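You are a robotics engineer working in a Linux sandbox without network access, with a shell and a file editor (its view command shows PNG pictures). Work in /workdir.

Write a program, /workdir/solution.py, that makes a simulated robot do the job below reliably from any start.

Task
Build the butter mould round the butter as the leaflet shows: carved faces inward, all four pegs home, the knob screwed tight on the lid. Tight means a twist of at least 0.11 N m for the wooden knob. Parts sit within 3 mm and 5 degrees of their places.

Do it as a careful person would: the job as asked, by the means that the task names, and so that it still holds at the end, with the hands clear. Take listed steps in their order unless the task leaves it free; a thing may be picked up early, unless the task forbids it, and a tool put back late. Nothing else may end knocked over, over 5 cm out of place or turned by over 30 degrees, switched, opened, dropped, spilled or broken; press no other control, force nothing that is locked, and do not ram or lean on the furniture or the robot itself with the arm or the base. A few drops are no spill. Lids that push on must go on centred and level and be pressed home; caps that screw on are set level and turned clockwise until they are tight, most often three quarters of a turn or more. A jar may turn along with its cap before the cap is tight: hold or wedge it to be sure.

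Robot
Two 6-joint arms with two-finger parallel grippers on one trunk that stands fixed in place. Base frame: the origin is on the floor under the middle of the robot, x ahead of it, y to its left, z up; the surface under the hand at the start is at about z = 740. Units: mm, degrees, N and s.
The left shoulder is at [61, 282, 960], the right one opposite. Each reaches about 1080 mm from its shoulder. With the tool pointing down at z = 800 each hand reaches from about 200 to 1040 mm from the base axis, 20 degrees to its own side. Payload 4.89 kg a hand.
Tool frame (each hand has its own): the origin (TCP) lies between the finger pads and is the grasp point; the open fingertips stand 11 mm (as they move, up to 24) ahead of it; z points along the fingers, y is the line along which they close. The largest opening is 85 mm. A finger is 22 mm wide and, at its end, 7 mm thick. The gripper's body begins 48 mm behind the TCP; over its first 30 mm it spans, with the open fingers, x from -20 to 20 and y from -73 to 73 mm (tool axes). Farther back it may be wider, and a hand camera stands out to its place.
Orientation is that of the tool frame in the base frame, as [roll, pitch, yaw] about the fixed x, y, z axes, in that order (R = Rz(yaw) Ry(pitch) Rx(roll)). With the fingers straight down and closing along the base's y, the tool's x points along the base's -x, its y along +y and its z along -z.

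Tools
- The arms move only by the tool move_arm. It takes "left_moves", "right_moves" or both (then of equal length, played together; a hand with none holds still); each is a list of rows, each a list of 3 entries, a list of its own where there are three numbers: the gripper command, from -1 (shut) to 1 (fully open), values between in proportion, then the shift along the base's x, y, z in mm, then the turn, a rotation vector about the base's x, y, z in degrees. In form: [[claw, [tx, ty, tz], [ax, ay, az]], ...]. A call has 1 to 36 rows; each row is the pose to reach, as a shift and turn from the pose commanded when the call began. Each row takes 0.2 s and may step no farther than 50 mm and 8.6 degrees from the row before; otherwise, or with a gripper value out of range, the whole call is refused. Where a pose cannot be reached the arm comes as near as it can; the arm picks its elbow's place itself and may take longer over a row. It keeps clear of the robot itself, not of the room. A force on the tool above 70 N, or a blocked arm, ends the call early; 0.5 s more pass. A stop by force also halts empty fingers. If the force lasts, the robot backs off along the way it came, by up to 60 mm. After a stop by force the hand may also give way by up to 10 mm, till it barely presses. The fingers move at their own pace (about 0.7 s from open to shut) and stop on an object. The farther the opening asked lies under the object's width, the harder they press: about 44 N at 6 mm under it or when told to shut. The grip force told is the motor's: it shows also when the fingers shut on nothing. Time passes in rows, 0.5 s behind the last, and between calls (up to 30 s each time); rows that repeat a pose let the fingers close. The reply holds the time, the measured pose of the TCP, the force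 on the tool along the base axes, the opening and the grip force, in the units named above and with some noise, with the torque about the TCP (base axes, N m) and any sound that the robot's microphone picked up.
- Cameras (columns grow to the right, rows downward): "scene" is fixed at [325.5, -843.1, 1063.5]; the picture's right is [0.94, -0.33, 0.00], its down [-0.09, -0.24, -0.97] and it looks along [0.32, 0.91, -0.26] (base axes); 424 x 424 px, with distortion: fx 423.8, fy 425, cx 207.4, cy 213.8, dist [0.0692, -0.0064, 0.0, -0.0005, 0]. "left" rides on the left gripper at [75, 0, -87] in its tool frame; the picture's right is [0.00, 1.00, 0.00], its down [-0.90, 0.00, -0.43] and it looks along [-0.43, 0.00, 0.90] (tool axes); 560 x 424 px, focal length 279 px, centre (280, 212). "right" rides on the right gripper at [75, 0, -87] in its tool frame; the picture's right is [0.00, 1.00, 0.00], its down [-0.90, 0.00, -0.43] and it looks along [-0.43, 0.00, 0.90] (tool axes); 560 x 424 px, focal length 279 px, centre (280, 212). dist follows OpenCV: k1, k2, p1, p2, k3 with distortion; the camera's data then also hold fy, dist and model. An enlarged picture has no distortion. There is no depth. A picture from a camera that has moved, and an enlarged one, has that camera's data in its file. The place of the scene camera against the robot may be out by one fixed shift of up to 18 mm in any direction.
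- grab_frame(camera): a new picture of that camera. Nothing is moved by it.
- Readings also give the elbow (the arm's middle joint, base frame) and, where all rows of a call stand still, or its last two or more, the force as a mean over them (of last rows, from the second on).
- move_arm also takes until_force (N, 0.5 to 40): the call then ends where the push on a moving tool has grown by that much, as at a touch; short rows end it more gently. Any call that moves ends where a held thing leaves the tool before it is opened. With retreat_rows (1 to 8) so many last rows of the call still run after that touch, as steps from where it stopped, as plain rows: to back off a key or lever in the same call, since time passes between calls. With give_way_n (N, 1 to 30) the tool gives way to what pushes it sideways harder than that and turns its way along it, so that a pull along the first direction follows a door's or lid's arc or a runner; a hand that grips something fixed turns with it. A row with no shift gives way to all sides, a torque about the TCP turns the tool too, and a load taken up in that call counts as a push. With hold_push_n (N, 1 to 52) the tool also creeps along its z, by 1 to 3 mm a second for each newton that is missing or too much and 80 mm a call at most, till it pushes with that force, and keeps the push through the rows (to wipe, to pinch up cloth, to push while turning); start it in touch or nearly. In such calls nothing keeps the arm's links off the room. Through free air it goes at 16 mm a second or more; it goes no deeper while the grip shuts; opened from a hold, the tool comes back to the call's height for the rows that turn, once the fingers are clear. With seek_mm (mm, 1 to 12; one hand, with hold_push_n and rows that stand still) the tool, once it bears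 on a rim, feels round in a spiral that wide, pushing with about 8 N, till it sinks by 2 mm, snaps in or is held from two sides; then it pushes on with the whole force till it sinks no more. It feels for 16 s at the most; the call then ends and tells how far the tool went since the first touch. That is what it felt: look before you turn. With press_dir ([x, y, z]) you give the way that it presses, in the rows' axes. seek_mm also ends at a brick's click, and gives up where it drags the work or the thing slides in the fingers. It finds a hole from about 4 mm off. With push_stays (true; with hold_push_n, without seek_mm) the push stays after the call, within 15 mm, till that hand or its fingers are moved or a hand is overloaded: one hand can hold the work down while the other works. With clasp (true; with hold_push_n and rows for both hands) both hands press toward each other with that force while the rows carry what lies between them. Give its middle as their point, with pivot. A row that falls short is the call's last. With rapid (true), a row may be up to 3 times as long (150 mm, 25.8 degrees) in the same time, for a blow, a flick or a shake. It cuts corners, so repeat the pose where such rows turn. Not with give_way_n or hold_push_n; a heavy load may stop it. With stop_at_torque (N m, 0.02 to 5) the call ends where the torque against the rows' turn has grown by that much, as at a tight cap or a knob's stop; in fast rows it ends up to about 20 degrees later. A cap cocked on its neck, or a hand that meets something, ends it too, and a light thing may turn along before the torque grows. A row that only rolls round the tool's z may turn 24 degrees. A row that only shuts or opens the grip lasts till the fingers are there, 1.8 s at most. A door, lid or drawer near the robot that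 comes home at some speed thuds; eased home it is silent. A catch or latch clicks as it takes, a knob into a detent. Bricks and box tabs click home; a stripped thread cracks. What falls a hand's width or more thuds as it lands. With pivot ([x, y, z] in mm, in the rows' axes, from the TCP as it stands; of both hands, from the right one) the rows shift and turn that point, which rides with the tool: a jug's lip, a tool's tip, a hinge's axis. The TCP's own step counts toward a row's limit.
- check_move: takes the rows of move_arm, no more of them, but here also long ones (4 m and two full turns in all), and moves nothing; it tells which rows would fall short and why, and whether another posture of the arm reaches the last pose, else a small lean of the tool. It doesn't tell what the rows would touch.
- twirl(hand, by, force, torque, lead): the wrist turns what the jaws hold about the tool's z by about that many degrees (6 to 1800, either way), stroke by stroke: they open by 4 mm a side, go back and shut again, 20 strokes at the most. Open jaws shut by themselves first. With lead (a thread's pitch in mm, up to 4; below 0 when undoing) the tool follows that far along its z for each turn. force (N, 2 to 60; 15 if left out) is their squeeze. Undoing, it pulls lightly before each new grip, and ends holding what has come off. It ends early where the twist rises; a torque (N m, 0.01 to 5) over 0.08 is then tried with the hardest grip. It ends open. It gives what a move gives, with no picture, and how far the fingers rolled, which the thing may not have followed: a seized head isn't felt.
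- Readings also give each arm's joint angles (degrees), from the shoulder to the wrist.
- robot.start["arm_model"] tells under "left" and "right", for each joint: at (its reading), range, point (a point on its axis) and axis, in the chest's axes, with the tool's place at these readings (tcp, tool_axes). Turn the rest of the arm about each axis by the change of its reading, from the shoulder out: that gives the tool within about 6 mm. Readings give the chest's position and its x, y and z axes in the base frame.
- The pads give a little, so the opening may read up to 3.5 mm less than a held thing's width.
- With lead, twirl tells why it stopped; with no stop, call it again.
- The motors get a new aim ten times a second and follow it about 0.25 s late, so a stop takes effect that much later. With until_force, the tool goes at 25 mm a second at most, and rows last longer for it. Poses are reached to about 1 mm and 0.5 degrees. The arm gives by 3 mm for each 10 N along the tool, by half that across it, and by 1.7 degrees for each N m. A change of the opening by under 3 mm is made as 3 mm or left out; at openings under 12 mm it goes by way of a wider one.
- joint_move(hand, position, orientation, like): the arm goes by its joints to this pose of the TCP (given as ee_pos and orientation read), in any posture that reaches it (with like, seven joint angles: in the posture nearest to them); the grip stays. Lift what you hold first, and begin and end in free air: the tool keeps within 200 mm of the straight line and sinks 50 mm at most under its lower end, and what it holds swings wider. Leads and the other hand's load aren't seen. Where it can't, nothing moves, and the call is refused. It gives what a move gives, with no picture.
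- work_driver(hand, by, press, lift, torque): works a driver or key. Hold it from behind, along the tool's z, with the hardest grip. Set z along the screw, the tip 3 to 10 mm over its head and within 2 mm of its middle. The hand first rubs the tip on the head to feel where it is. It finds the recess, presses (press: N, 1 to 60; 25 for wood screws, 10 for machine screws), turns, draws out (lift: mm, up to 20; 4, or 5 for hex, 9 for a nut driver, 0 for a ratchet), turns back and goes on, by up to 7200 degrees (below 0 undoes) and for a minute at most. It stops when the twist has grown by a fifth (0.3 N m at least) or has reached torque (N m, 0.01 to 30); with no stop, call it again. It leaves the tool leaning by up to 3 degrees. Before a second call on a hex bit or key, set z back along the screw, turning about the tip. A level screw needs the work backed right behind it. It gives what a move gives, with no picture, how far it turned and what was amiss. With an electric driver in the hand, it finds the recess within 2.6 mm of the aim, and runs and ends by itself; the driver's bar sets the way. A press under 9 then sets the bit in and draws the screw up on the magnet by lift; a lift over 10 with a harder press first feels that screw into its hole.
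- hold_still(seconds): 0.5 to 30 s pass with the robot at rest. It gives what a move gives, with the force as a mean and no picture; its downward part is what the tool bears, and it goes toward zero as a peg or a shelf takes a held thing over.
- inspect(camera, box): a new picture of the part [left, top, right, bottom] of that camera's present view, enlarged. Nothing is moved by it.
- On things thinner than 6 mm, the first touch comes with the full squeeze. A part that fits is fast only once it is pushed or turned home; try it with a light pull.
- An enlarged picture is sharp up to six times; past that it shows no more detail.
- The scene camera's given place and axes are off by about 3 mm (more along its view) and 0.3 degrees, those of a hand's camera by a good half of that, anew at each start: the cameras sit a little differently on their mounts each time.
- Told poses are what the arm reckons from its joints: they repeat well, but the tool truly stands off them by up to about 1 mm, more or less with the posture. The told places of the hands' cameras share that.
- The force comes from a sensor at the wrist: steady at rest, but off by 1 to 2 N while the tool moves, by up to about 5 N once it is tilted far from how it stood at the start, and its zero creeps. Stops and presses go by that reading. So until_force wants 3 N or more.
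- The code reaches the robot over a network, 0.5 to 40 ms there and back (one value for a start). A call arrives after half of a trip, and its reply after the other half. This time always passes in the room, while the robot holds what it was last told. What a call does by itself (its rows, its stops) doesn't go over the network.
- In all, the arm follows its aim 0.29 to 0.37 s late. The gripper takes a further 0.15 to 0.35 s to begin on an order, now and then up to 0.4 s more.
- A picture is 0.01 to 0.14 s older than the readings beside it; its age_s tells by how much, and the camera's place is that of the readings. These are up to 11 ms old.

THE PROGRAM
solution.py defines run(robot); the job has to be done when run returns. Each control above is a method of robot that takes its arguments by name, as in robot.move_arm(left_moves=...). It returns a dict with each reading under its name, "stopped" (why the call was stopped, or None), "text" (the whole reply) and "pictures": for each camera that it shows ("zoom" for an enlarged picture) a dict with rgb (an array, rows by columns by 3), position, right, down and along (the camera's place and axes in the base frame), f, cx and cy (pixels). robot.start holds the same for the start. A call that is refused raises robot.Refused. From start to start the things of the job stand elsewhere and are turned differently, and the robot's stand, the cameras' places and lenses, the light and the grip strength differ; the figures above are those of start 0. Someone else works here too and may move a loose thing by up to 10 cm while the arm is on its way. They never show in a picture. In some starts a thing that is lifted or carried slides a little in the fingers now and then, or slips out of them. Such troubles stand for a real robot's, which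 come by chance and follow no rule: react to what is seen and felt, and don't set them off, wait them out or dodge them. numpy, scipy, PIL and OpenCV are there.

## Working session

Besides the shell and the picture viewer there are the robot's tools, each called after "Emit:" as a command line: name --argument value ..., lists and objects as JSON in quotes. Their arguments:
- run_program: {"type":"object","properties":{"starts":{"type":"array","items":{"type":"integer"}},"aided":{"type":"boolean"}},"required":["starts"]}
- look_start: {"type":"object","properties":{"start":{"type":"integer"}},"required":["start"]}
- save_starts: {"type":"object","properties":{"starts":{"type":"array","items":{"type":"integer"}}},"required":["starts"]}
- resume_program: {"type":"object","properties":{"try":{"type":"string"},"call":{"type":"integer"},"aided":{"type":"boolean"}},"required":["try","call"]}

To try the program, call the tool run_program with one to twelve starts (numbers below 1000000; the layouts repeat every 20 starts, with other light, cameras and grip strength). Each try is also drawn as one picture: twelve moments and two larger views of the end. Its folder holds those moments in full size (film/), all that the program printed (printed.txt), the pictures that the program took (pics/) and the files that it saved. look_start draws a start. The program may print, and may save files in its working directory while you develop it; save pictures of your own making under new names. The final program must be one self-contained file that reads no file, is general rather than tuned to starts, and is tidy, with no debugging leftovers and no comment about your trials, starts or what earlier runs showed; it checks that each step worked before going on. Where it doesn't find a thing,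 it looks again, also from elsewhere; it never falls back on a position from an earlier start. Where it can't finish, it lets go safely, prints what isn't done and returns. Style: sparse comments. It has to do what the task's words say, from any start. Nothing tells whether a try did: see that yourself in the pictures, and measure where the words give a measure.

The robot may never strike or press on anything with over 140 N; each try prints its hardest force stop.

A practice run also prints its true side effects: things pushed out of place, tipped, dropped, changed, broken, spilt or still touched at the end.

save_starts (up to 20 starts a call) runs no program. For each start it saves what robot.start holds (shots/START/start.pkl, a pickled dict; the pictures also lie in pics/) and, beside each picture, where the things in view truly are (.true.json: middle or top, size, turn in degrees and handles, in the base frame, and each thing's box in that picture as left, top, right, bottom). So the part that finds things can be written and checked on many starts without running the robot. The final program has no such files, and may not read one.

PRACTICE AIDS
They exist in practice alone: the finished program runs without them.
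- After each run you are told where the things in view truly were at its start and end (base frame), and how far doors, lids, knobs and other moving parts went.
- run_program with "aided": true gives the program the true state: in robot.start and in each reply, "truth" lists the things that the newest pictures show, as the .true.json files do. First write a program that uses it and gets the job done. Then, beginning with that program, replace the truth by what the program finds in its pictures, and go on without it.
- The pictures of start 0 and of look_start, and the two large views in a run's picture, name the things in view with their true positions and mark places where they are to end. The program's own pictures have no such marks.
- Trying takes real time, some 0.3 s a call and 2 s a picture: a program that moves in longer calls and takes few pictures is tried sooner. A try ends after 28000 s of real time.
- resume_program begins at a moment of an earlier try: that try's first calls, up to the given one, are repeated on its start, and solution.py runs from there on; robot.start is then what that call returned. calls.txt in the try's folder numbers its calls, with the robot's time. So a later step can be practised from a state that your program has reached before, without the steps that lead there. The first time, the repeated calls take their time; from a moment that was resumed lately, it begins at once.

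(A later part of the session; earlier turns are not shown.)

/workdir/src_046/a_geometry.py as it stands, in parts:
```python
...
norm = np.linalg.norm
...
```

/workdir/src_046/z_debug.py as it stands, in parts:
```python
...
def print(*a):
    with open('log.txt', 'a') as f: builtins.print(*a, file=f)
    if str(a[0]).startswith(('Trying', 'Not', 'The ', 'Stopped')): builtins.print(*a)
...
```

```bash
cd /workdir; cat > tmp/chk73.py <<'E'
import numpy as np
D={181:((517,21,-31),[(459,56,-31),(575,-15,-32)],[(498,-10,149),(536,51,-31)],[(432,13,149),(548,-58,148),(485,99,-32),(601,29,148)],[(517,22,149),(517,21,-32)]),
188:((481,9,-37),[(426,49,-38),(534,-32,-37)],[(458,-20,143),(502,37,-37)],[(395,9,142),(565,8,142),(503,-73,-37),(457,89,142)],[(481,10,143),(480,9,-38)]),
189:((434,10,44),[(385,-38,44),(483,57,44)],[(410,36,44),(459,-17,-136)],[(448,93,44),(421,-74,44),(519,20,44),(350,-1,44)],[(435,10,-136),(434,9,-136)]),
190:((544,-91,-168),[(478,-106,12),(610,-77,12)],[(537,-57,12),(551,-127,-168)],[(600,-28,-168),(621,-127,-168),(467,-57,-168),(488,-156,12)],[(545,-92,12),(544,-91,-167)]),
191:((656,-71,90),[(657,-139,90),(656,-3,90)],[(620,-71,90),(692,-71,-90)],[(605,-3,-90),(707,-139,-89),(707,-3,90),(606,-140,90)],[(657,-72,90),(656,-72,-89)]),
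192:((634,-87,-128),[(592,-141,52),(675,-33,52)],[(606,-65,52),(662,-110,-128)],[(715,-65,-128),(632,-172,52),(552,-109,52),(635,-2,52)],[(635,-87,53),(634,-87,53)]),
193:((502,-104,145),[(557,-144,144),(446,-65,144)],[(480,-133,144),(523,-75,-36)],[(586,-103,-36),(527,-185,-36),(476,-24,-36),(417,-106,-36)],[(503,-104,-36),(502,-104,-36)]),
194:((546,3,-13),[(480,20,-14),(612,-12,-14)],[(538,-31,167),(555,39,-13)],[(600,-61,166),(469,-30,166),(492,69,166),(625,37,167)],[(546,5,166),(547,3,166)]),
195:((461,-42,-75),[(443,24,105),(479,-108,105)],[(426,-51,105),(496,-33,-75)],[(492,36,-75),(528,-94,-75),(430,-121,105),(395,10,-75)],[(461,-43,-74),(461,-43,-75)]),
196:((504,26,-13),[(570,10,-14),(438,42,-14)],[(495,-9,166),(513,61,-14)],[(450,91,166),(582,59,167),(558,-39,166),(426,-7,-14)],[(504,26,-14),(504,26,166)]),
197:((609,6,164),[(674,-12,164),(543,26,164)],[(598,-28,164),(619,41,-16)],[(660,-61,164),(558,74,164),(529,-23,-17),(688,36,-16)],[(608,6,-16),(609,6,-16)]),
198:((474,-6,94),[(479,-74,94),(469,62,94)],[(438,-8,94),(510,-4,-86)],[(428,-77,-86),(419,59,-86),(520,65,-86),(529,-71,-86)],[(475,-6,-86),(474,-6,-86)])}
for s,(b,ends,sides,pegs,mid) in D.items():
    a=np.radians(b[2]); R=np.array([[np.cos(a),np.sin(a)],[-np.sin(a),np.cos(a)]])
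    worst=0; wy=0; faces=[]
    for L,h in ((ends,(68,0)),(sides,(0,36)),(pegs,(68,50.5)),(mid,(0,0))):
        for p in L:
            q=R@(np.array(p[:2])-b[:2]); worst=max(worst,np.linalg.norm(np.abs(q)-h)); wy=max(wy,abs((p[2]-b[2]+90)%180-90))
            if L is sides: faces.append(int(round(np.sign(q[1])*np.cos(np.radians(p[2]-b[2])))))
    print(s,round(worst,1),wy,faces)
E
python3 tmp/chk73.py; for d in runs/073_*; do echo $d $(grep -c twirl $d/calls.txt) $(grep twirl $d/calls.txt | awk '{print $2}' | tr '\n' ' '); done; python3 tmp/lidoff.py runs/073_start* | awk -F'|' '{print $1,"->",$NF}'
```

```text
181 1.5 1 [1, 1]
188 2.1 1 [1, 1]
189 1.4 0 [1, 1]
190 1.5 1 [1, 1]
191 1.4 1 [1, 1]
192 1.1 1 [1, 1]
193 1.8 1 [1, 1]
194 2.0 1 [1, 1]
195 1.0 1 [1, 1]
196 1.0 1 [1, 1]
197 1.4 1 [1, 1]
198 1.0 0 [1, 1]
runs/073_start181 5 545.8 605.8 662.8 718.8 734.8
runs/073_start188 5 534.2 594.2 650.0 704.4 720.3
runs/073_start189 5 536.6 594.8 650.3 703.0 719.5
runs/073_start190 5 558.5 618.1 676.2 731.4 747.9
runs/073_start191 5 569.7 628.7 685.2 740.4 756.1
runs/073_start192 5 586.1 646.6 703.8 759.1 775.4
runs/073_start193 5 585.8 646.1 704.1 758.8 775.0
runs/073_start194 5 552.9 612.6 669.6 723.9 739.3
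runs/073_start195 5 556.0 616.9 673.8 728.2 743.9
runs/073_start196 5 549.5 608.4 664.4 716.9 732.7
runs/073_start197 5 559.4 620.2 677.7 733.5 749.6
runs/073_start198 5 553.6 614.4 671.6 727.6 743.7
181 l(0.9,-1.5)   ->  l(1.0,-0.3) k(0.7,-0.3) 
188 l(0.7,-1.3)   ->  l(0.4,-0.2) k(0.2,-0.3) 
189 l(0.3,-0.4)   ->  l(-1.0,-0.2) k(-1.4,-0.1) 
190 l(0.4,-0.3)   ->  l(-0.0,-0.3) k(-0.1,-0.2) 
191 l(-0.0,0.3)   ->  l(-0.1,-0.1) k(0.1,-0.1) 
192 l(0.7,-0.5)   ->  l(0.3,0.4) k(-0.2,0.1) 
193 l(-0.3,-0.3)   ->  l(-0.2,-0.5) k(-0.2,-0.7) 
194 l(-0.3,0.5)   ->  l(0.3,-0.3) k(0.2,-0.1) 
195 l(1.4,-0.4)   ->  l(0.6,0.2) k(0.6,0.3) 
196 l(-0.4,-1.0)   ->  l(0.1,-0.1) k(0.1,-0.0) 
197 l(0.0,-0.6)   ->  l(-0.2,-0.1) k(-0.0,-0.1) 
198 l(-1.1,0.6)   ->  l(-0.2,0.3) k(-0.3,0.4) 
```

View /workdir/runs/073_start193/film.png

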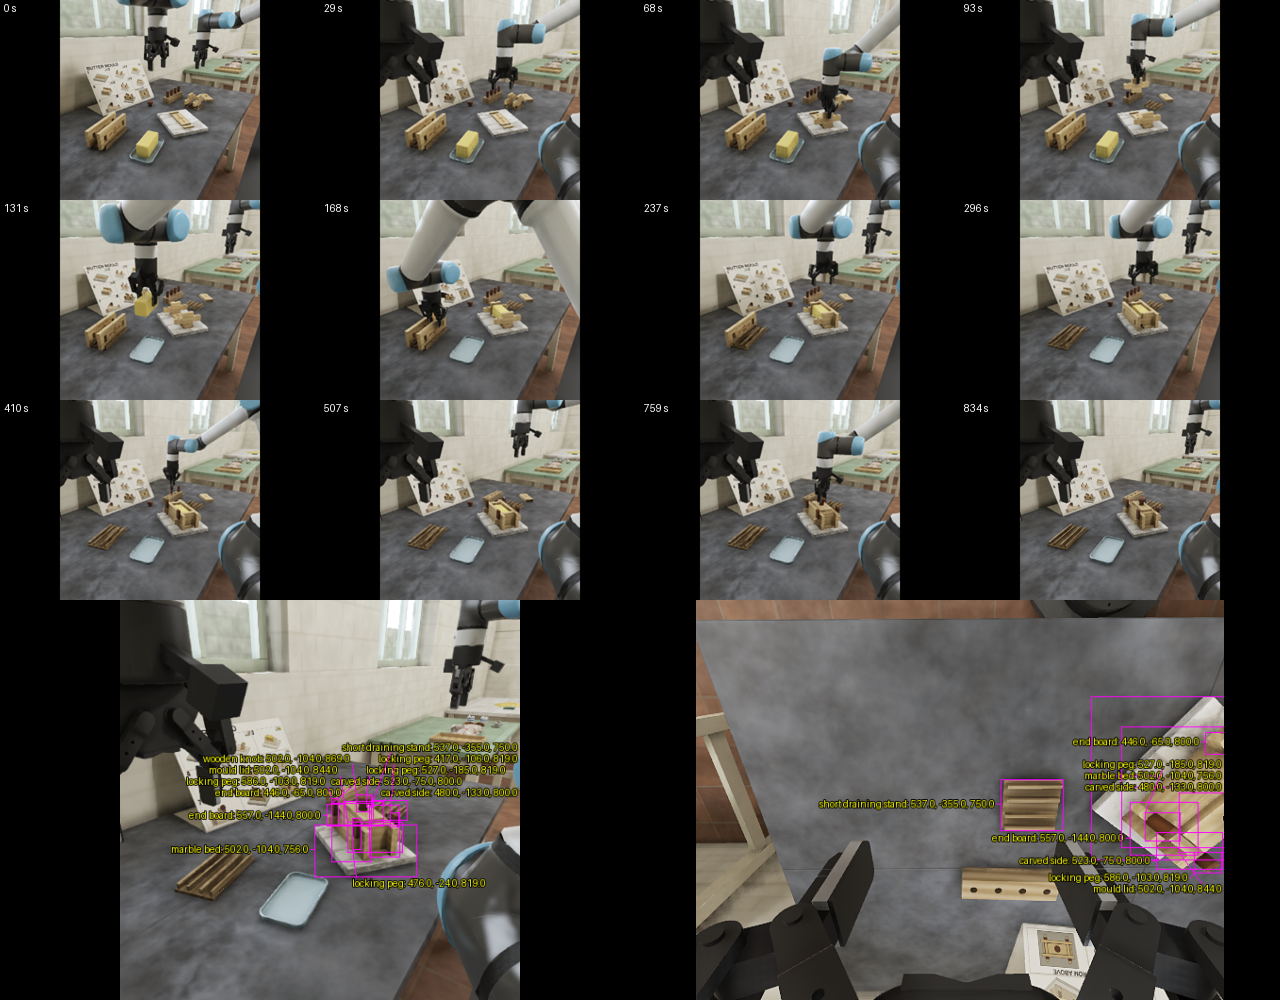

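Emit:
run_program --starts '[199,200,201,202,203,204,205,206,207,208,209,210]' --aided false

```text
start 199: the program ran to its end; ended at 799 s after 377 calls; force stops 0; side effects: none; picture: runs/074_start199/film.png
truly, at the start (base frame, mm): marble bed middle [596.0, 3.0, 756.0], turned 126.0 degrees; end board middle [477.0, -259.0, 785.0], turned 19.0 degrees; carved side middle [648.0, 265.0, 785.0], turned -90.0 degrees; end board middle [530.0, -241.0, 785.0], turned 19.0 degrees; carved side middle [704.0, 265.0, 785.0], turned -90.0 degrees; locking peg middle [637.0, -190.0, 785.0], turned -97.0 degrees; locking peg middle [631.0, -238.0, 785.0], turned -97.0 degrees; locking peg middle [625.0, -285.0, 785.0], turned -97.0 degrees; locking peg middle [619.0, -333.0, 785.0], turned -97.0 degrees; cold butter middle [530.0, 256.0, 771.0], turned -83.0 degrees; mould lid middle [493.0, -422.0, 757.0], turned 0.0 degrees; wooden knob middle [697.0, -201.0, 759.0], turned 94.0 degrees; long draining stand middle [676.0, 265.0, 750.0], turned -90.0 degrees; blue dish middle [530.0, 256.0, 746.0], turned -83.0 degrees; peg block middle [628.0, -261.0, 760.0], turned -97.0 degrees; short draining stand middle [504.0, -250.0, 750.0], turned -71.0 degrees
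truly, at the end (base frame, mm): marble bed middle [596.0, 3.0, 756.0], turned 126.0 degrees; end board middle [635.0, -52.0, 800.0], turned 125.0 degrees; carved side middle [566.0, -18.0, 800.0], turned 126.0 degrees; end board middle [556.0, 58.0, 800.0], turned 125.0 degrees; carved side middle [625.0, 24.0, 800.0], turned -54.0 degrees; locking peg middle [677.0, -23.0, 819.0], turned 125.0 degrees; locking peg middle [594.0, -82.0, 819.0], turned 125.0 degrees; locking peg middle [515.0, 29.0, 819.0], turned 125.0 degrees; locking peg middle [598.0, 88.0, 819.0], turned -54.0 degrees; mould lid middle [596.0, 3.0, 844.0], turned -55.0 degrees; wooden knob middle [596.0, 3.0, 869.0], turned 130.0 degrees; short draining stand middle [504.0, -250.0, 750.0], turned -71.0 degrees; blue dish middle [530.0, 256.0, 746.0], turned -83.0 degrees; peg block middle [628.0, -261.0, 760.0], turned -97.0 degrees
The mould is built.

start 200: the program ran to its end; ended at 817 s after 380 calls; force stops 0; side effects: none; picture: runs/074_start200/film.png
truly, at the start (base frame, mm): marble bed middle [653.0, 62.0, 756.0], turned 68.0 degrees; end board middle [535.0, -211.0, 785.0], turned -21.0 degrees; carved side middle [724.0, 331.0, 785.0], turned -99.0 degrees; end board middle [587.0, -232.0, 785.0], turned -21.0 degrees; carved side middle [780.0, 322.0, 785.0], turned -99.0 degrees; locking peg middle [713.0, -171.0, 785.0], turned -91.0 degrees; locking peg middle [712.0, -219.0, 785.0], turned -91.0 degrees; locking peg middle [711.0, -267.0, 785.0], turned -91.0 degrees; locking peg middle [710.0, -315.0, 785.0], turned -91.0 degrees; cold butter middle [537.0, 343.0, 771.0], turned -115.0 degrees; mould lid middle [452.0, -344.0, 757.0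], turned -17.0 degrees; wooden knob middle [843.0, -272.0, 759.0], turned -132.0 degrees; long draining stand middle [752.0, 326.0, 750.0], turned -99.0 degrees; blue dish middle [537.0, 343.0, 746.0], turned -115.0 degrees; short draining stand middle [561.0, -221.0, 750.0], turned -111.0 degrees; peg block middle [712.0, -243.0, 760.0], turned -91.0 degrees
truly, at the end (base frame, mm): marble bed middle [653.0, 62.0, 756.0], turned 68.0 degrees; end board middle [678.0, 125.0, 800.0], turned -113.0 degrees; carved side middle [619.0, 77.0, 800.0], turned 68.0 degrees; end board middle [626.0, -1.0, 800.0], turned -113.0 degrees; carved side middle [686.0, 48.0, 800.0], turned -112.0 degrees; locking peg middle [580.0, 19.0, 819.0], turned 67.0 degrees; locking peg middle [632.0, 145.0, 819.0], turned -112.0 degrees; locking peg middle [673.0, -20.0, 819.0], turned 67.0 degrees; cold butter middle [653.0, 63.0, 800.0], turned -113.0 degrees; mould lid middle [653.0, 62.0, 844.0], turned 68.0 degrees; wooden knob middle [653.0, 62.0, 869.0], turned -95.0 degrees; blue dish middle [537.0, 343.0, 746.0], turned -115.0 degrees
The mould is built.

start 201: the program ran to its end; ended at 774 s after 372 calls; force stops 0; side effects: none; picture: runs/074_start201/film.png
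truly, at the start (base frame, mm): marble bed middle [517.0, 21.0, 756.0], turned -31.0 degrees; end board middle [442.0, -235.0, 785.0], turned -26.0 degrees; carved side middle [622.0, 318.0, 785.0], turned -103.0 degrees; end board middle [493.0, -259.0, 785.0], turned -26.0 degrees; carved side middle [676.0, 305.0, 785.0], turned -103.0 degrees; locking peg middle [669.0, -195.0, 785.0], turned -98.0 degrees; locking peg middle [663.0, -243.0, 785.0], turned -98.0 degrees; locking peg middle [657.0, -290.0, 785.0], turned -98.0 degrees; locking peg middle [650.0, -338.0, 785.0], turned -98.0 degrees; cold butter middle [440.0, 276.0, 771.0], turned -107.0 degrees; mould lid middle [523.0, -446.0, 757.0], turned 9.0 degrees; wooden knob middle [745.0, -230.0, 759.0], turned 72.0 degrees; peg block middle [660.0, -266.0, 760.0], turned -98.0 degrees; short draining stand middle [467.0, -247.0, 750.0], turned -116.0 degrees; blue dish middle [440.0, 276.0, 746.0], turned -107.0 degrees; long draining stand middle [649.0, 311.0, 750.0], turned -103.0 degrees
truly, at the end (base frame, mm): marble bed middle [517.0, 21.0, 756.0], turned -31.0 degrees; end board middle [459.0, 57.0, 800.0], turned -32.0 degrees; carved side middle [498.0, -9.0, 800.0], turned 149.0 degrees; end board middle [575.0, -13.0, 800.0], turned -31.0 degrees; carved side middle [536.0, 52.0, 800.0], turned -31.0 degrees; locking peg middle [549.0, -57.0, 819.0], turned 149.0 degrees; locking peg middle [486.0, 100.0, 819.0], turned 148.0 degrees; locking peg middle [432.0, 14.0, 819.0], turned 148.0 degrees; locking peg middle [602.0, 30.0, 819.0], turned 149.0 degrees; cold butter middle [517.0, 21.0, 800.0], turned 149.0 degrees; mould lid middle [517.0, 21.0, 844.0], turned -31.0 degrees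; wooden knob middle [517.0, 21.0, 869.0], turned 101.0 degrees; blue dish middle [440.0, 276.0, 746.0], turned -107.0 degrees; short draining stand middle [467.0, -247.0, 750.0], turned -116.0 degrees; long draining stand middle [649.0, 311.0, 750.0], turned -103.0 degrees
The mould is built.

start 202: the program ran to its end; ended at 949 s after 438 calls; force stops 0; side effects: none; picture: runs/074_start202/film.png
truly, at the start (base frame, mm): marble bed middle [726.0, 20.0, 756.0], turned 172.0 degrees; end board middle [614.0, -246.0, 785.0], turned -23.0 degrees; carved side middle [718.0, 310.0, 785.0], turned -96.0 degrees; end board middle [666.0, -267.0, 785.0], turned -23.0 degrees; carved side middle [774.0, 304.0, 785.0], turned -96.0 degrees; locking peg middle [810.0, -136.0, 785.0], turned -90.0 degrees; locking peg middle [810.0, -184.0, 785.0], turned -90.0 degrees; locking peg middle [809.0, -232.0, 785.0], turned -90.0 degrees; locking peg middle [809.0, -280.0, 785.0], turned -90.0 degrees; cold butter middle [616.0, 227.0, 771.0], turned -96.0 degrees; mould lid middle [841.0, -431.0, 757.0], turned 90.0 degrees; wooden knob middle [663.0, -479.0, 759.0], turned 74.0 degrees; short draining stand middle [640.0, -256.0, 750.0], turned -113.0 degrees; peg block middle [810.0, -208.0, 760.0], turned -90.0 degrees; long draining stand middle [746.0, 307.0, 750.0], turned -96.0 degrees; blue dish middle [616.0, 227.0, 746.0], turned -96.0 degrees
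truly, at the end (base frame, mm): marble bed middle [726.0, 20.0, 756.0], turned 172.0 degrees; end board middle [794.0, 11.0, 800.0], turned -8.0 degrees; carved side middle [721.0, -15.0, 800.0], turned 172.0 degrees; end board middle [659.0, 30.0, 800.0], turned -9.0 degrees; carved side middle [732.0, 56.0, 800.0], turned -8.0 degrees; locking peg middle [652.0, -20.0, 819.0], turned 171.0 degrees; locking peg middle [801.0, 61.0, 819.0], turned 172.0 degrees; locking peg middle [786.0, -40.0, 819.0], turned 172.0 degrees; locking peg middle [667.0, 80.0, 819.0], turned -9.0 degrees; mould lid middle [726.0, 20.0, 844.0], turned 172.0 degrees; wooden knob middle [726.0, 20.0, 869.0], turned 126.0 degrees
The mould is built.

start 203: the program ran to its end; ended at 794 s after 378 calls; force stops 0; side effects: none; picture: runs/074_start203/film.png
truly, at the start (base frame, mm): marble bed middle [602.0, -17.0, 756.0], turned 11.0 degrees; end board middle [638.0, -227.0, 785.0], turned -17.0 degrees; carved side middle [694.0, 296.0, 785.0], turned -79.0 degrees; end board middle [692.0, -243.0, 785.0], turned -17.0 degrees; carved side middle [749.0, 308.0, 785.0], turned -79.0 degrees; locking peg middle [766.0, -178.0, 785.0], turned -90.0 degrees; locking peg middle [766.0, -226.0, 785.0], turned -90.0 degrees; locking peg middle [766.0, -274.0, 785.0], turned -90.0 degrees; locking peg middle [766.0, -322.0, 785.0], turned -90.0 degrees; cold butter middle [561.0, 195.0, 771.0], turned -88.0 degrees; mould lid middle [542.0, -242.0, 757.0], turned 71.0 degrees; wooden knob middle [567.0, -412.0, 759.0], turned -86.0 degrees; blue dish middle [561.0, 195.0, 746.0], turned -88.0 degrees; short draining stand middle [665.0, -235.0, 750.0],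 turned -107.0 degrees; long draining stand middle [722.0, 302.0, 750.0], turned -79.0 degrees; peg block middle [766.0, -250.0, 760.0], turned -90.0 degrees
truly, at the end (base frame, mm): marble bed middle [602.0, -17.0, 756.0], turned 11.0 degrees; end board middle [536.0, -31.0, 800.0], turned 11.0 degrees; carved side middle [596.0, 18.0, 800.0], turned 11.0 degrees; end board middle [669.0, -4.0, 800.0], turned 11.0 degrees; carved side middle [609.0, -53.0, 800.0], turned -169.0 degrees; locking peg middle [525.0, 19.0, 819.0], turned -169.0 degrees; locking peg middle [679.0, -54.0, 819.0], turned -169.0 degrees; locking peg middle [546.0, -80.0, 819.0], turned 12.0 degrees; locking peg middle [659.0, 46.0, 819.0], turned 11.0 degrees; cold butter middle [603.0, -16.0, 800.0], turned 12.0 degrees; mould lid middle [602.0, -17.0, 844.0], turned 11.0 degrees; wooden knob middle [602.0, -17.0, 869.0], turned -74.0 degrees
The mould is built.

start 204: the program ran to its end; ended at 840 s after 397 calls; force stops 0; side effects: none; picture: runs/074_start204/film.png
truly, at the start (base frame, mm): marble bed middle [553.0, 5.0, 756.0], turned -29.0 degrees; end board middle [442.0, -236.0, 785.0], turned 0.0 degrees; carved side middle [598.0, 272.0, 785.0], turned -110.0 degrees; end board middle [498.0, -236.0, 785.0], turned 0.0 degrees; carved side middle [651.0, 254.0, 785.0], turned -110.0 degrees; locking peg middle [706.0, -183.0, 785.0], turned -88.0 degrees; locking peg middle [707.0, -231.0, 785.0], turned -88.0 degrees; locking peg middle [708.0, -279.0, 785.0], turned -88.0 degrees; locking peg middle [710.0, -327.0, 785.0], turned -88.0 degrees; cold butter middle [409.0, 250.0, 771.0], turned -78.0 degrees; mould lid middle [551.0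, -387.0, 757.0], turned -11.0 degrees; wooden knob middle [757.0, -484.0, 759.0], turned 177.0 degrees; peg block middle [708.0, -255.0, 760.0], turned -88.0 degrees; short draining stand middle [470.0, -236.0, 750.0], turned -90.0 degrees; long draining stand middle [625.0, 263.0, 750.0], turned -110.0 degrees; leaflet middle [869.0, -77.0, 873.0], turned -96.0 degrees
truly, at the end (base frame, mm): marble bed middle [553.0, 5.0, 756.0], turned -29.0 degrees; end board middle [493.0, 37.0, 800.0], turned -29.0 degrees; carved side middle [535.0, -27.0, 800.0], turned 151.0 degrees; end board middle [612.0, -28.0, 800.0], turned -29.0 degrees; carved side middle [571.0, 36.0, 800.0], turned -29.0 degrees; locking peg middle [469.0, -7.0, 819.0], turned 151.0 degrees; locking peg middle [587.0, -73.0, 819.0], turned -29.0 degrees; locking peg middle [637.0, 16.0, 819.0], turned -29.0 degrees; locking peg middle [518.0, 81.0, 819.0], turned -29.0 degrees; cold butter middle [554.0, 6.0, 800.0], turned -29.0 degrees; mould lid middle [553.0, 5.0, 844.0], turned -28.0 degrees; wooden knob middle [553.0, 5.0, 869.0], turned -122.0 degrees; blue dish middle [409.0, 250.0, 746.0], turned -78.0 degrees; short draining stand middle [470.0, -236.0, 750.0], turned -90.0 degrees
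The mould is built.

start 205: the program ran to its end; ended at 821 s after 383 calls; force stops 0; side effects: none; picture: runs/074_start205/film.png
truly, at the start (base frame, mm): marble bed middle [707.0, 112.0, 756.0], turned -12.0 degrees; end board middle [532.0, -132.0, 785.0], turned -12.0 degrees; carved side middle [728.0, 417.0, 785.0], turned -86.0 degrees; end board middle [587.0, -143.0, 785.0], turned -12.0 degrees; carved side middle [784.0, 421.0, 785.0], turned -86.0 degrees; locking peg middle [788.0, -85.0, 785.0], turned -96.0 degrees; locking peg middle [782.0, -133.0, 785.0], turned -96.0 degrees; locking peg middle [777.0, -180.0, 785.0], turned -96.0 degrees; locking peg middle [772.0, -228.0, 785.0], turned -96.0 degrees; cold butter middle [628.0, 381.0, 771.0], turned -88.0 degrees; mould lid middle [681.0, -313.0, 757.0], turned 0.0 degrees; wooden knob middle [553.0, -255.0, 759.0], turned -122.0 degrees; blue dish middle [628.0, 381.0, 746.0], turned -88.0 degrees; short draining stand middle [559.0, -137.0, 750.0], turned -102.0 degrees; long draining stand middle [756.0, 419.0, 750.0], turned -86.0 degrees; peg block middle [780.0, -156.0, 760.0], turned -96.0 degrees
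truly, at the end (base frame, mm): marble bed middle [707.0, 112.0, 756.0], turned -12.0 degrees; end board middle [641.0, 125.0, 800.0], turned -12.0 degrees; carved side middle [716.0, 146.0, 800.0], turned -12.0 degrees; end board middle [774.0, 97.0, 800.0], turned -12.0 degrees; carved side middle [699.0, 76.0, 800.0], turned 168.0 degrees; locking peg middle [630.0, 76.0, 819.0], turned 167.0 degrees; locking peg middle [763.0, 48.0, 819.0], turned 168.0 degrees; locking peg middle [785.0, 146.0, 819.0], turned 168.0 degrees; locking peg middle [652.0, 175.0, 819.0], turned 168.0 degrees; mould lid middle [707.0, 111.0, 844.0], turned -12.0 degrees; wooden knob middle [707.0, 111.0, 869.0], turned -104.0 degrees; blue dish middle [628.0, 381.0, 746.0], turned -88.0 degrees
The mould is built.

start 206: the program ran to its end; ended at 839 s after 398 calls; force stops 0; side effects: none; picture: runs/074_start206/film.png
truly, at the start (base frame, mm): marble bed middle [580.0, 10.0, 756.0], turned -26.0 degrees; end board middle [531.0, -275.0, 785.0], turned 25.0 degrees; carved side middle [655.0, 279.0, 785.0], turned -97.0 degrees; end board middle [581.0, -251.0, 785.0], turned 25.0 degrees; carved side middle [711.0, 272.0, 785.0], turned -97.0 degrees; locking peg middle [667.0, -194.0, 785.0], turned -87.0 degrees; locking peg middle [669.0, -242.0, 785.0], turned -87.0 degrees; locking peg middle [672.0, -290.0, 785.0], turned -87.0 degrees; locking peg middle [674.0, -338.0, 785.0], turned -87.0 degrees; cold butter middle [486.0, 251.0, 771.0], turned -121.0 degrees; mould lid middle [860.0, -371.0, 757.0], turned -38.0 degrees; wooden knob middle [596.0, -490.0, 759.0], turned 48.0 degrees; long draining stand middle [683.0, 275.0, 750.0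], turned -97.0 degrees; short draining stand middle [556.0, -263.0, 750.0], turned -65.0 degrees; peg block middle [670.0, -266.0, 760.0], turned -87.0 degrees; blue dish middle [486.0, 251.0, 746.0], turned -121.0 degrees
truly, at the end (base frame, mm): marble bed middle [580.0, 10.0, 756.0], turned -26.0 degrees; end board middle [642.0, -19.0, 800.0], turned 154.0 degrees; carved side middle [565.0, -22.0, 800.0], turned 154.0 degrees; end board middle [519.0, 39.0, 800.0], turned 154.0 degrees; carved side middle [597.0, 42.0, 800.0], turned -26.0 degrees; locking peg middle [498.0, -6.0, 819.0], turned 154.0 degrees; locking peg middle [664.0, 26.0, 819.0], turned 154.0 degrees; locking peg middle [542.0, 85.0, 819.0], turned -26.0 degrees; locking peg middle [619.0, -65.0, 819.0], turned -26.0 degrees; cold butter middle [581.0, 10.0, 800.0], turned 154.0 degrees; mould lid middle [581.0, 9.0, 844.0], turned -26.0 degrees; wooden knob middle [581.0, 9.0, 869.0], turned 112.0 degrees; blue dish middle [486.0, 251.0, 746.0], turned -121.0 degrees; short draining stand middle [556.0, -263.0, 750.0], turned -65.0 degrees
Trying again: the lid slipped out of the fingers
The mould is built.

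start 207: the program ran to its end; ended at 798 s after 378 calls; force stops 0; side effects: none; picture: runs/074_start207/film.png
truly, at the start (base frame, mm): marble bed middle [528.0, -32.0, 756.0], turned -174.0 degrees; end board middle [488.0, -270.0, 785.0], turned -13.0 degrees; carved side middle [661.0, 199.0, 785.0], turned -88.0 degrees; end board middle [543.0, -282.0, 785.0], turned -13.0 degrees; carved side middle [717.0, 200.0, 785.0], turned -88.0 degrees; locking peg middle [633.0, -283.0, 785.0], turned -80.0 degrees; locking peg middle [642.0, -331.0, 785.0], turned -80.0 degrees; locking peg middle [650.0, -378.0, 785.0], turned -80.0 degrees; locking peg middle [659.0, -425.0, 785.0], turned -80.0 degrees; cold butter middle [558.0, 223.0, 771.0], turned -90.0 degrees; mould lid middle [778.0, -528.0, 757.0], turned -44.0 degrees; wooden knob middle [806.0, -207.0, 759.0], turned -54.0 degrees; blue dish middle [558.0, 223.0, 746.0], turned -90.0 degrees; long draining stand middle [689.0, 200.0, 750.0], turned -88.0 degrees; peg block middle [646.0, -354.0, 760.0], turned -80.0 degrees; short draining stand middle [516.0, -276.0, 750.0], turned -103.0 degrees
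truly, at the end (base frame, mm): marble bed middle [528.0, -32.0, 756.0], turned -174.0 degrees; end board middle [460.0, -38.0, 800.0], turned 5.0 degrees; carved side middle [525.0, 5.0, 800.0], turned 6.0 degrees; end board middle [595.0, -24.0, 800.0], turned 5.0 degrees; carved side middle [531.0, -67.0, 800.0], turned -174.0 degrees; locking peg middle [590.0, 26.0, 819.0], turned 6.0 degrees; locking peg middle [465.0, -88.0, 819.0], turned 5.0 degrees; locking peg middle [600.0, -75.0, 819.0], turned 5.0 degrees; locking peg middle [456.0, 13.0, 819.0], turned 5.0 degrees; cold butter middle [529.0, -32.0, 800.0], turned 6.0 degrees; mould lid middle [528.0, -32.0, 844.0], turned 6.0 degrees; wooden knob middle [528.0, -32.0, 869.0], turned -16.0 degrees; short draining stand middle [516.0, -276.0, 750.0], turned -103.0 degrees; peg block middle [646.0, -354.0, 760.0], turned -80.0 degrees
The mould is built.

start 208: the program ran to its end; ended at 806 s after 391 calls; force stops 0; side effects: none; picture: runs/074_start208/film.png
truly, at the start (base frame, mm): marble bed middle [481.0, 9.0, 756.0], turned -37.0 degrees; end board middle [535.0, -260.0, 785.0], turned -2.0 degrees; carved side middle [644.0, 306.0, 785.0], turned -100.0 degrees; end board middle [591.0, -262.0, 785.0], turned -2.0 degrees; carved side middle [699.0, 296.0, 785.0], turned -100.0 degrees; locking peg middle [681.0, -212.0, 785.0], turned -90.0 degrees; locking peg middle [681.0, -260.0, 785.0], turned -90.0 degrees; locking peg middle [681.0, -308.0, 785.0], turned -90.0 degrees; locking peg middle [681.0, -356.0, 785.0], turned -90.0 degrees; cold butter middle [512.0, 298.0, 771.0], turned -95.0 degrees; mould lid middle [394.0, -277.0, 757.0], turned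 -24.0 degrees; wooden knob middle [798.0, -265.0, 759.0], turned -79.0 degrees; long draining stand middle [672.0, 301.0, 750.0], turned -100.0 degrees; short draining stand middle [563.0, -261.0, 750.0], turned -92.0 degrees; blue dish middle [512.0, 298.0, 746.0], turned -95.0 degrees; peg block middle [681.0, -284.0, 760.0], turned -90.0 degrees
truly, at the end (base frame, mm): marble bed middle [481.0, 9.0, 756.0], turned -37.0 degrees; end board middle [427.0, 49.0, 800.0], turned -37.0 degrees; carved side middle [459.0, -20.0, 800.0], turned 143.0 degrees; end board middle [535.0, -33.0, 800.0], turned -37.0 degrees; carved side middle [503.0, 37.0, 800.0], turned -37.0 degrees; locking peg middle [504.0, -73.0, 820.0], turned 142.0 degrees; locking peg middle [565.0, 7.0, 820.0], turned 142.0 degrees; locking peg middle [396.0, 9.0, 819.0], turned -37.0 degrees; locking peg middle [458.0, 90.0, 819.0], turned -37.0 degrees; cold butter middle [481.0, 9.0, 800.0], turned 143.0 degrees; mould lid middle [482.0, 8.0, 844.0], turned -37.0 degrees; wooden knob middle [482.0, 8.0, 869.0], turned -56.0 degrees; blue dish middle [512.0, 298.0, 746.0], turned -95.0 degrees; short draining stand middle [563.0, -261.0, 750.0], turned -92.0 degrees
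Trying again: the lid slipped out of the fingers
The mould is built.

start 209: the program ran to its end; ended at 764 s after 371 calls; force stops 0; side effects: none; picture: runs/074_start209/film.png
truly, at the start (base frame, mm): marble bed middle [434.0, 10.0, 756.0], turned 44.0 degrees; end board middle [503.0, -271.0, 785.0], turned 16.0 degrees; carved side middle [613.0, 315.0, 785.0], turned -88.0 degrees; end board middle [557.0, -255.0, 785.0], turned 16.0 degrees; carved side middle [669.0, 317.0, 785.0], turned -88.0 degrees; locking peg middle [641.0, -140.0, 785.0], turned -77.0 degrees; locking peg middle [652.0, -187.0, 785.0], turned -77.0 degrees; locking peg middle [663.0, -234.0, 785.0], turned -77.0 degrees; locking peg middle [674.0, -280.0, 785.0], turned -77.0 degrees; cold butter middle [488.0, 280.0, 771.0], turned -104.0 degrees; mould lid middle [634.0, -463.0, 757.0], turned -122.0 degrees; wooden knob middle [850.0, -396.0, 759.0], turned -132.0 degrees; peg block middle [658.0, -210.0, 760.0], turned -77.0 degrees; blue dish middle [488.0, 280.0, 746.0], turned -104.0 degrees; short draining stand middle [530.0, -263.0, 750.0], turned -74.0 degrees; long draining stand middle [641.0, 316.0, 750.0], turned -88.0 degrees
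truly, at the end (base frame, mm): marble bed middle [434.0, 10.0, 756.0], turned 44.0 degrees; end board middle [482.0, 57.0, 800.0], turned 44.0 degrees; carved side middle [409.0, 36.0, 800.0], turned 44.0 degrees; end board middle [385.0, -37.0, 800.0], turned 44.0 degrees; carved side middle [458.0, -17.0, 800.0], turned -136.0 degrees; locking peg middle [447.0, 94.0, 819.0], turned 45.0 degrees; locking peg middle [517.0, 20.0, 819.0], turned 44.0 degrees; locking peg middle [419.0, -74.0, 819.0], turned 44.0 degrees; locking peg middle [350.0, -1.0, 819.0], turned 44.0 degrees; cold butter middle [434.0, 10.0, 800.0], turned -136.0 degrees; mould lid middle [434.0, 9.0, 844.0], turned -136.0 degrees; wooden knob middle [434.0, 9.0, 869.0], turned -89.0 degrees; blue dish middle [488.0, 280.0, 746.0], turned -104.0 degrees; short draining stand middle [530.0, -263.0, 750.0], turned -74.0 degrees; long draining stand middle [641.0, 316.0, 750.0], turned -88.0 degrees
The mould is built.

start 210: the program ran to its end; ended at 788 s after 372 calls; force stops 0; side effects: none; picture: runs/074_start210/film.png
truly, at the start (base frame, mm): marble bed middle [544.0, -92.0, 756.0], turned -168.0 degrees; end board middle [487.0, -338.0, 785.0], turned -13.0 degrees; carved side middle [654.0, 196.0, 785.0], turned -77.0 degrees; end board middle [541.0, -350.0, 785.0], turned -13.0 degrees; carved side middle [708.0, 209.0, 785.0], turned -77.0 degrees; locking peg middle [668.0, -249.0, 785.0], turned -96.0 degrees; locking peg middle [663.0, -296.0, 785.0], turned -96.0 degrees; locking peg middle [658.0, -344.0, 785.0], turned -96.0 degrees; locking peg middle [654.0, -392.0, 785.0], turned -96.0 degrees; cold butter middle [448.0, 159.0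, 771.0], turned -56.0 degrees; mould lid middle [622.0, -533.0, 757.0], turned 136.0 degrees; wooden knob middle [782.0, -300.0, 759.0], turned 59.0 degrees; short draining stand middle [514.0, -344.0, 750.0], turned -103.0 degrees; peg block middle [661.0, -320.0, 760.0], turned -96.0 degrees; blue dish middle [448.0, 159.0, 746.0], turned -56.0 degrees; long draining stand middle [681.0, 203.0, 750.0], turned -77.0 degrees
truly, at the end (base frame, mm): marble bed middle [544.0, -92.0, 756.0], turned -168.0 degrees; end board middle [610.0, -78.0, 800.0], turned 12.0 degrees; carved side middle [537.0, -57.0, 800.0], turned 12.0 degrees; end board middle [477.0, -107.0, 800.0], turned 12.0 degrees; carved side middle [551.0, -127.0, 800.0], turned -168.0 degrees; locking peg middle [488.0, -156.0, 819.0], turned -168.0 degrees; locking peg middle [621.0, -127.0, 819.0], turned -168.0 degrees; locking peg middle [599.0, -28.0, 819.0], turned 12.0 degrees; locking peg middle [467.0, -57.0, 819.0], turned 12.0 degrees; cold butter middle [544.0, -92.0, 800.0], turned 12.0 degrees; mould lid middle [544.0, -92.0, 844.0], turned -167.0 degrees; wooden knob middle [544.0, -92.0, 869.0], turned 72.0 degrees; short draining stand middle [514.0, -344.0, 750.0], turned -103.0 degrees; peg block middle [661.0, -320.0, 760.0], turned -96.0 degrees
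The mould is built.
```

```bash
cd /workdir; cmp solution.py tmp/final_073.py && echo same; python3 -B - <<'E'
import glob
from PIL import Image
ims=[]
for s in (200,202,199,205):
    fs=sorted(glob.glob('runs/074_start%d/pics/*_right.png'%s)+glob.glob('runs/074_start%d/pics/*_left.png'%s))
    ims.append(Image.open(fs[-1]).convert('RGB')); print(s,fs[-1])
W=Image.new('RGB',(1120,848))
for k,im in enumerate(ims): W.paste(im,(560*(k%2),424*(k//2)))
W.save('tmp/last74.png')
E
ls runs/074_start202/pics/*.png | xargs -n1 basename | sed 's/.png//' | tr '\n' ' '
cat > tmp/chk74.py <<'E'
import numpy as np
D={199:((596,3,126),[(635,-52,125),(556,58,125)],[(566,-18,126),(625,24,-54)],[(677,-23,125),(594,-82,125),(515,29,125),(598,88,-54)],[(596,3,-55)]),
200:((653,62,68),[(678,125,-113),(626,-1,-113)],[(619,77,68),(686,48,-112)],[(580,19,67),(632,145,-112),(673,-20,67)],[(653,63,-113),(653,62,68)]),
201:((517,21,-31),[(459,57,-32),(575,-13,-31)],[(498,-9,149),(536,52,-31)],[(549,-57,149),(486,100,148),(432,14,148),(602,30,149)],[(517,21,149),(517,21,-31)]),
202:((726,20,172),[(794,11,-8),(659,30,-9)],[(721,-15,172),(732,56,-8)],[(652,-20,171),(801,61,172),(786,-40,172),(667,80,-9)],[(726,20,172)]),
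203:((602,-17,11),[(536,-31,11),(669,-4,11)],[(596,18,11),(609,-53,-169)],[(525,19,-169),(679,-54,-169),(546,-80,12),(659,46,11)],[(603,-16,12),(602,-17,11)]),
204:((553,5,-29),[(493,37,-29),(612,-28,-29)],[(535,-27,151),(571,36,-29)],[(469,-7,151),(587,-73,-29),(637,16,-29),(518,81,-29)],[(554,6,-29),(553,5,-28)]),
205:((707,112,-12),[(641,125,-12),(774,97,-12)],[(716,146,-12),(699,76,168)],[(630,76,167),(763,48,168),(785,146,168),(652,175,168)],[(707,111,-12)]),
206:((580,10,-26),[(642,-19,154),(519,39,154)],[(565,-22,154),(597,42,-26)],[(498,-6,154),(664,26,154),(542,85,-26),(619,-65,-26)],[(581,10,154),(581,9,-26)]),
207:((528,-32,-174),[(460,-38,5),(595,-24,5)],[(525,5,6),(531,-67,-174)],[(590,26,6),(465,-88,5),(600,-75,5),(456,13,5)],[(529,-32,6),(528,-32,6)]),
208:((481,9,-37),[(427,49,-37),(535,-33,-37)],[(459,-20,143),(503,37,-37)],[(504,-73,142),(565,7,142),(396,9,-37),(458,90,-37)],[(481,9,143),(482,8,-37)]),
209:((434,10,44),[(482,57,44),(385,-37,44)],[(409,36,44),(458,-17,-136)],[(447,94,45),(517,20,44),(419,-74,44),(350,-1,44)],[(434,10,-136),(434,9,-136)]),
210:((544,-92,-168),[(610,-78,12),(477,-107,12)],[(537,-57,12),(551,-127,-168)],[(488,-156,-168),(621,-127,-168),(599,-28,12),(467,-57,12)],[(544,-92,12),(544,-92,-167)])}
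for s,(b,ends,sides,pegs,mid) in D.items():
    a=np.radians(b[2]); R=np.array([[np.cos(a),np.sin(a)],[-np.sin(a),np.cos(a)]])
    worst=0; wy=0; faces=[]
    for L,h in ((ends,(68,0)),(sides,(0,36)),(pegs,(68,50.5)),(mid,(0,0))):
        for p in L:
            q=R@(np.array(p[:2])-b[:2]); worst=max(worst,np.linalg.norm(np.abs(q)-h)); wy=max(wy,abs((p[2]-b[2]+90)%180-90))
            if L is sides: faces.append(int(round(np.sign(q[1])*np.cos(np.radians(p[2]-b[2])))))
    print(s,round(worst,1),wy,faces)
E
echo; python3 tmp/chk74.py
```

```text
same
200 runs/074_start200/pics/428_right.png
202 runs/074_start202/pics/490_left.png
199 runs/074_start199/pics/425_left.png
205 runs/074_start205/pics/432_left.png
000_left 000_right 000_scene 004_left 009_left 011_left 014_left 021_right 024_right 026_right 030_right 034_zoom 044_right 055_right 060_zoom 070_right 081_right 087_left 090_zoom 101_left 110_left 114_left 117_zoom 122_left 131_left 141_left 157_left 172_left 176_zoom 181_left 190_left 200_left 215_left 229_left 234_right 237_zoom 246_right 256_right 260_zoom 269_right 280_right 283_right 286_zoom 295_right 305_right 308_right 310_right 312_right 315_zoom 318_right 322_zoom 325_right 327_right 329_right 331_right 333_right 337_right 339_right 341_right 343_right 347_right 349_right 351_right 353_right 355_right 357_right 360_right 362_right 364_right 366_right 368_right 371_zoom 380_right 389_right 392_right 394_right 399_zoom 408_right 415_right 418_right 423_zoom 432_right 458_right 463_left 477_left 490_left 
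199 1.2 1 [1, 1]
200 1.6 1 [1, 1]
201 1.5 1 [1, 1]
202 1.4 1 [1, 1]
203 1.4 1 [1, 1]
204 1.4 1 [1, 1]
205 1.9 1 [1, 1]
206 1.4 0 [1, 1]
207 2.1 1 [1, 1]
208 1.6 1 [1, 1]
209 1.5 1 [1, 1]
210 1.1 1 [1, 1]
```

View /workdir/tmp/last74.png

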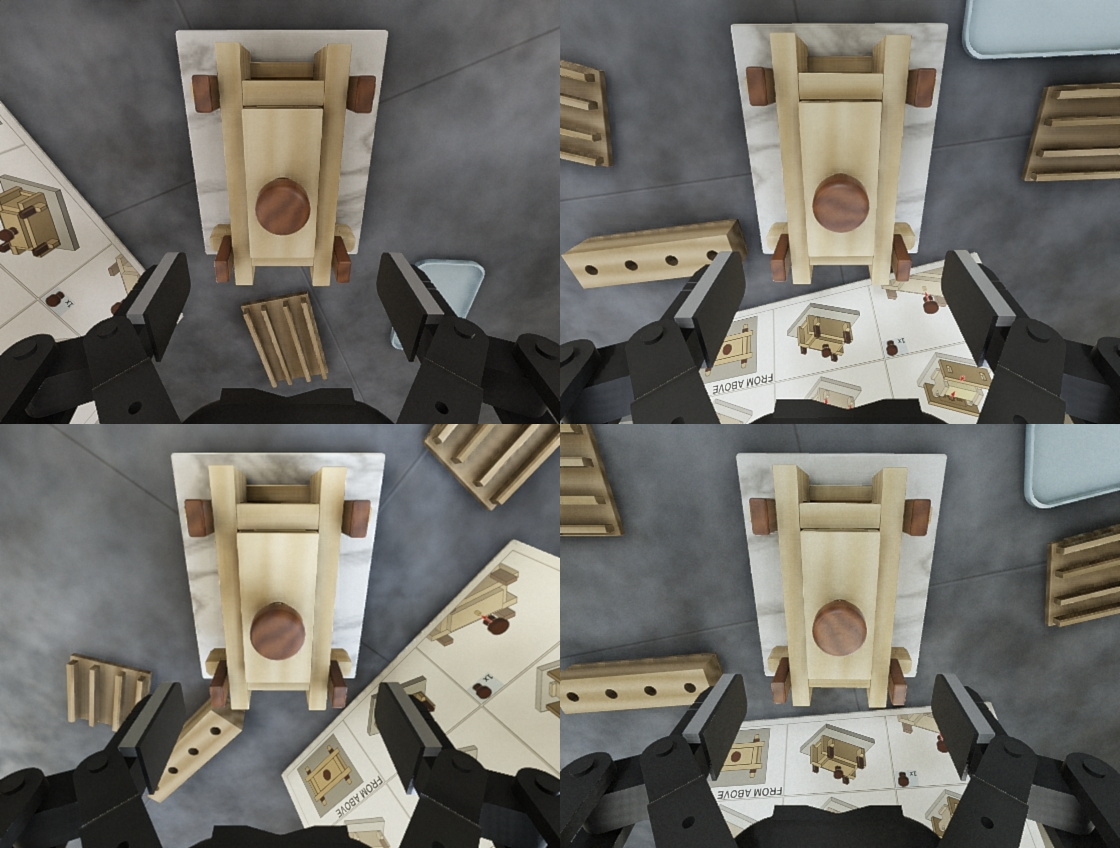

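```bash
cd /workdir; python3 -B - <<'E'
from PIL import Image, ImageDraw
names=['308_right','310_right','312_right','315_zoom','318_right','322_zoom','337_right','362_right','371_zoom']
W=Image.new('RGB',(1260,954))
for k,n in enumerate(names):
    im=Image.open('runs/074_start202/pics/%s.png'%n).convert('RGB'); im.thumbnail((420,318))
    ImageDraw.Draw(im).text((4,4),n,fill=(255,255,0)); W.paste(im,(420*(k%3),318*(k//3)))
W.save('tmp/v202.png')
E
```

```text
(no output)
```

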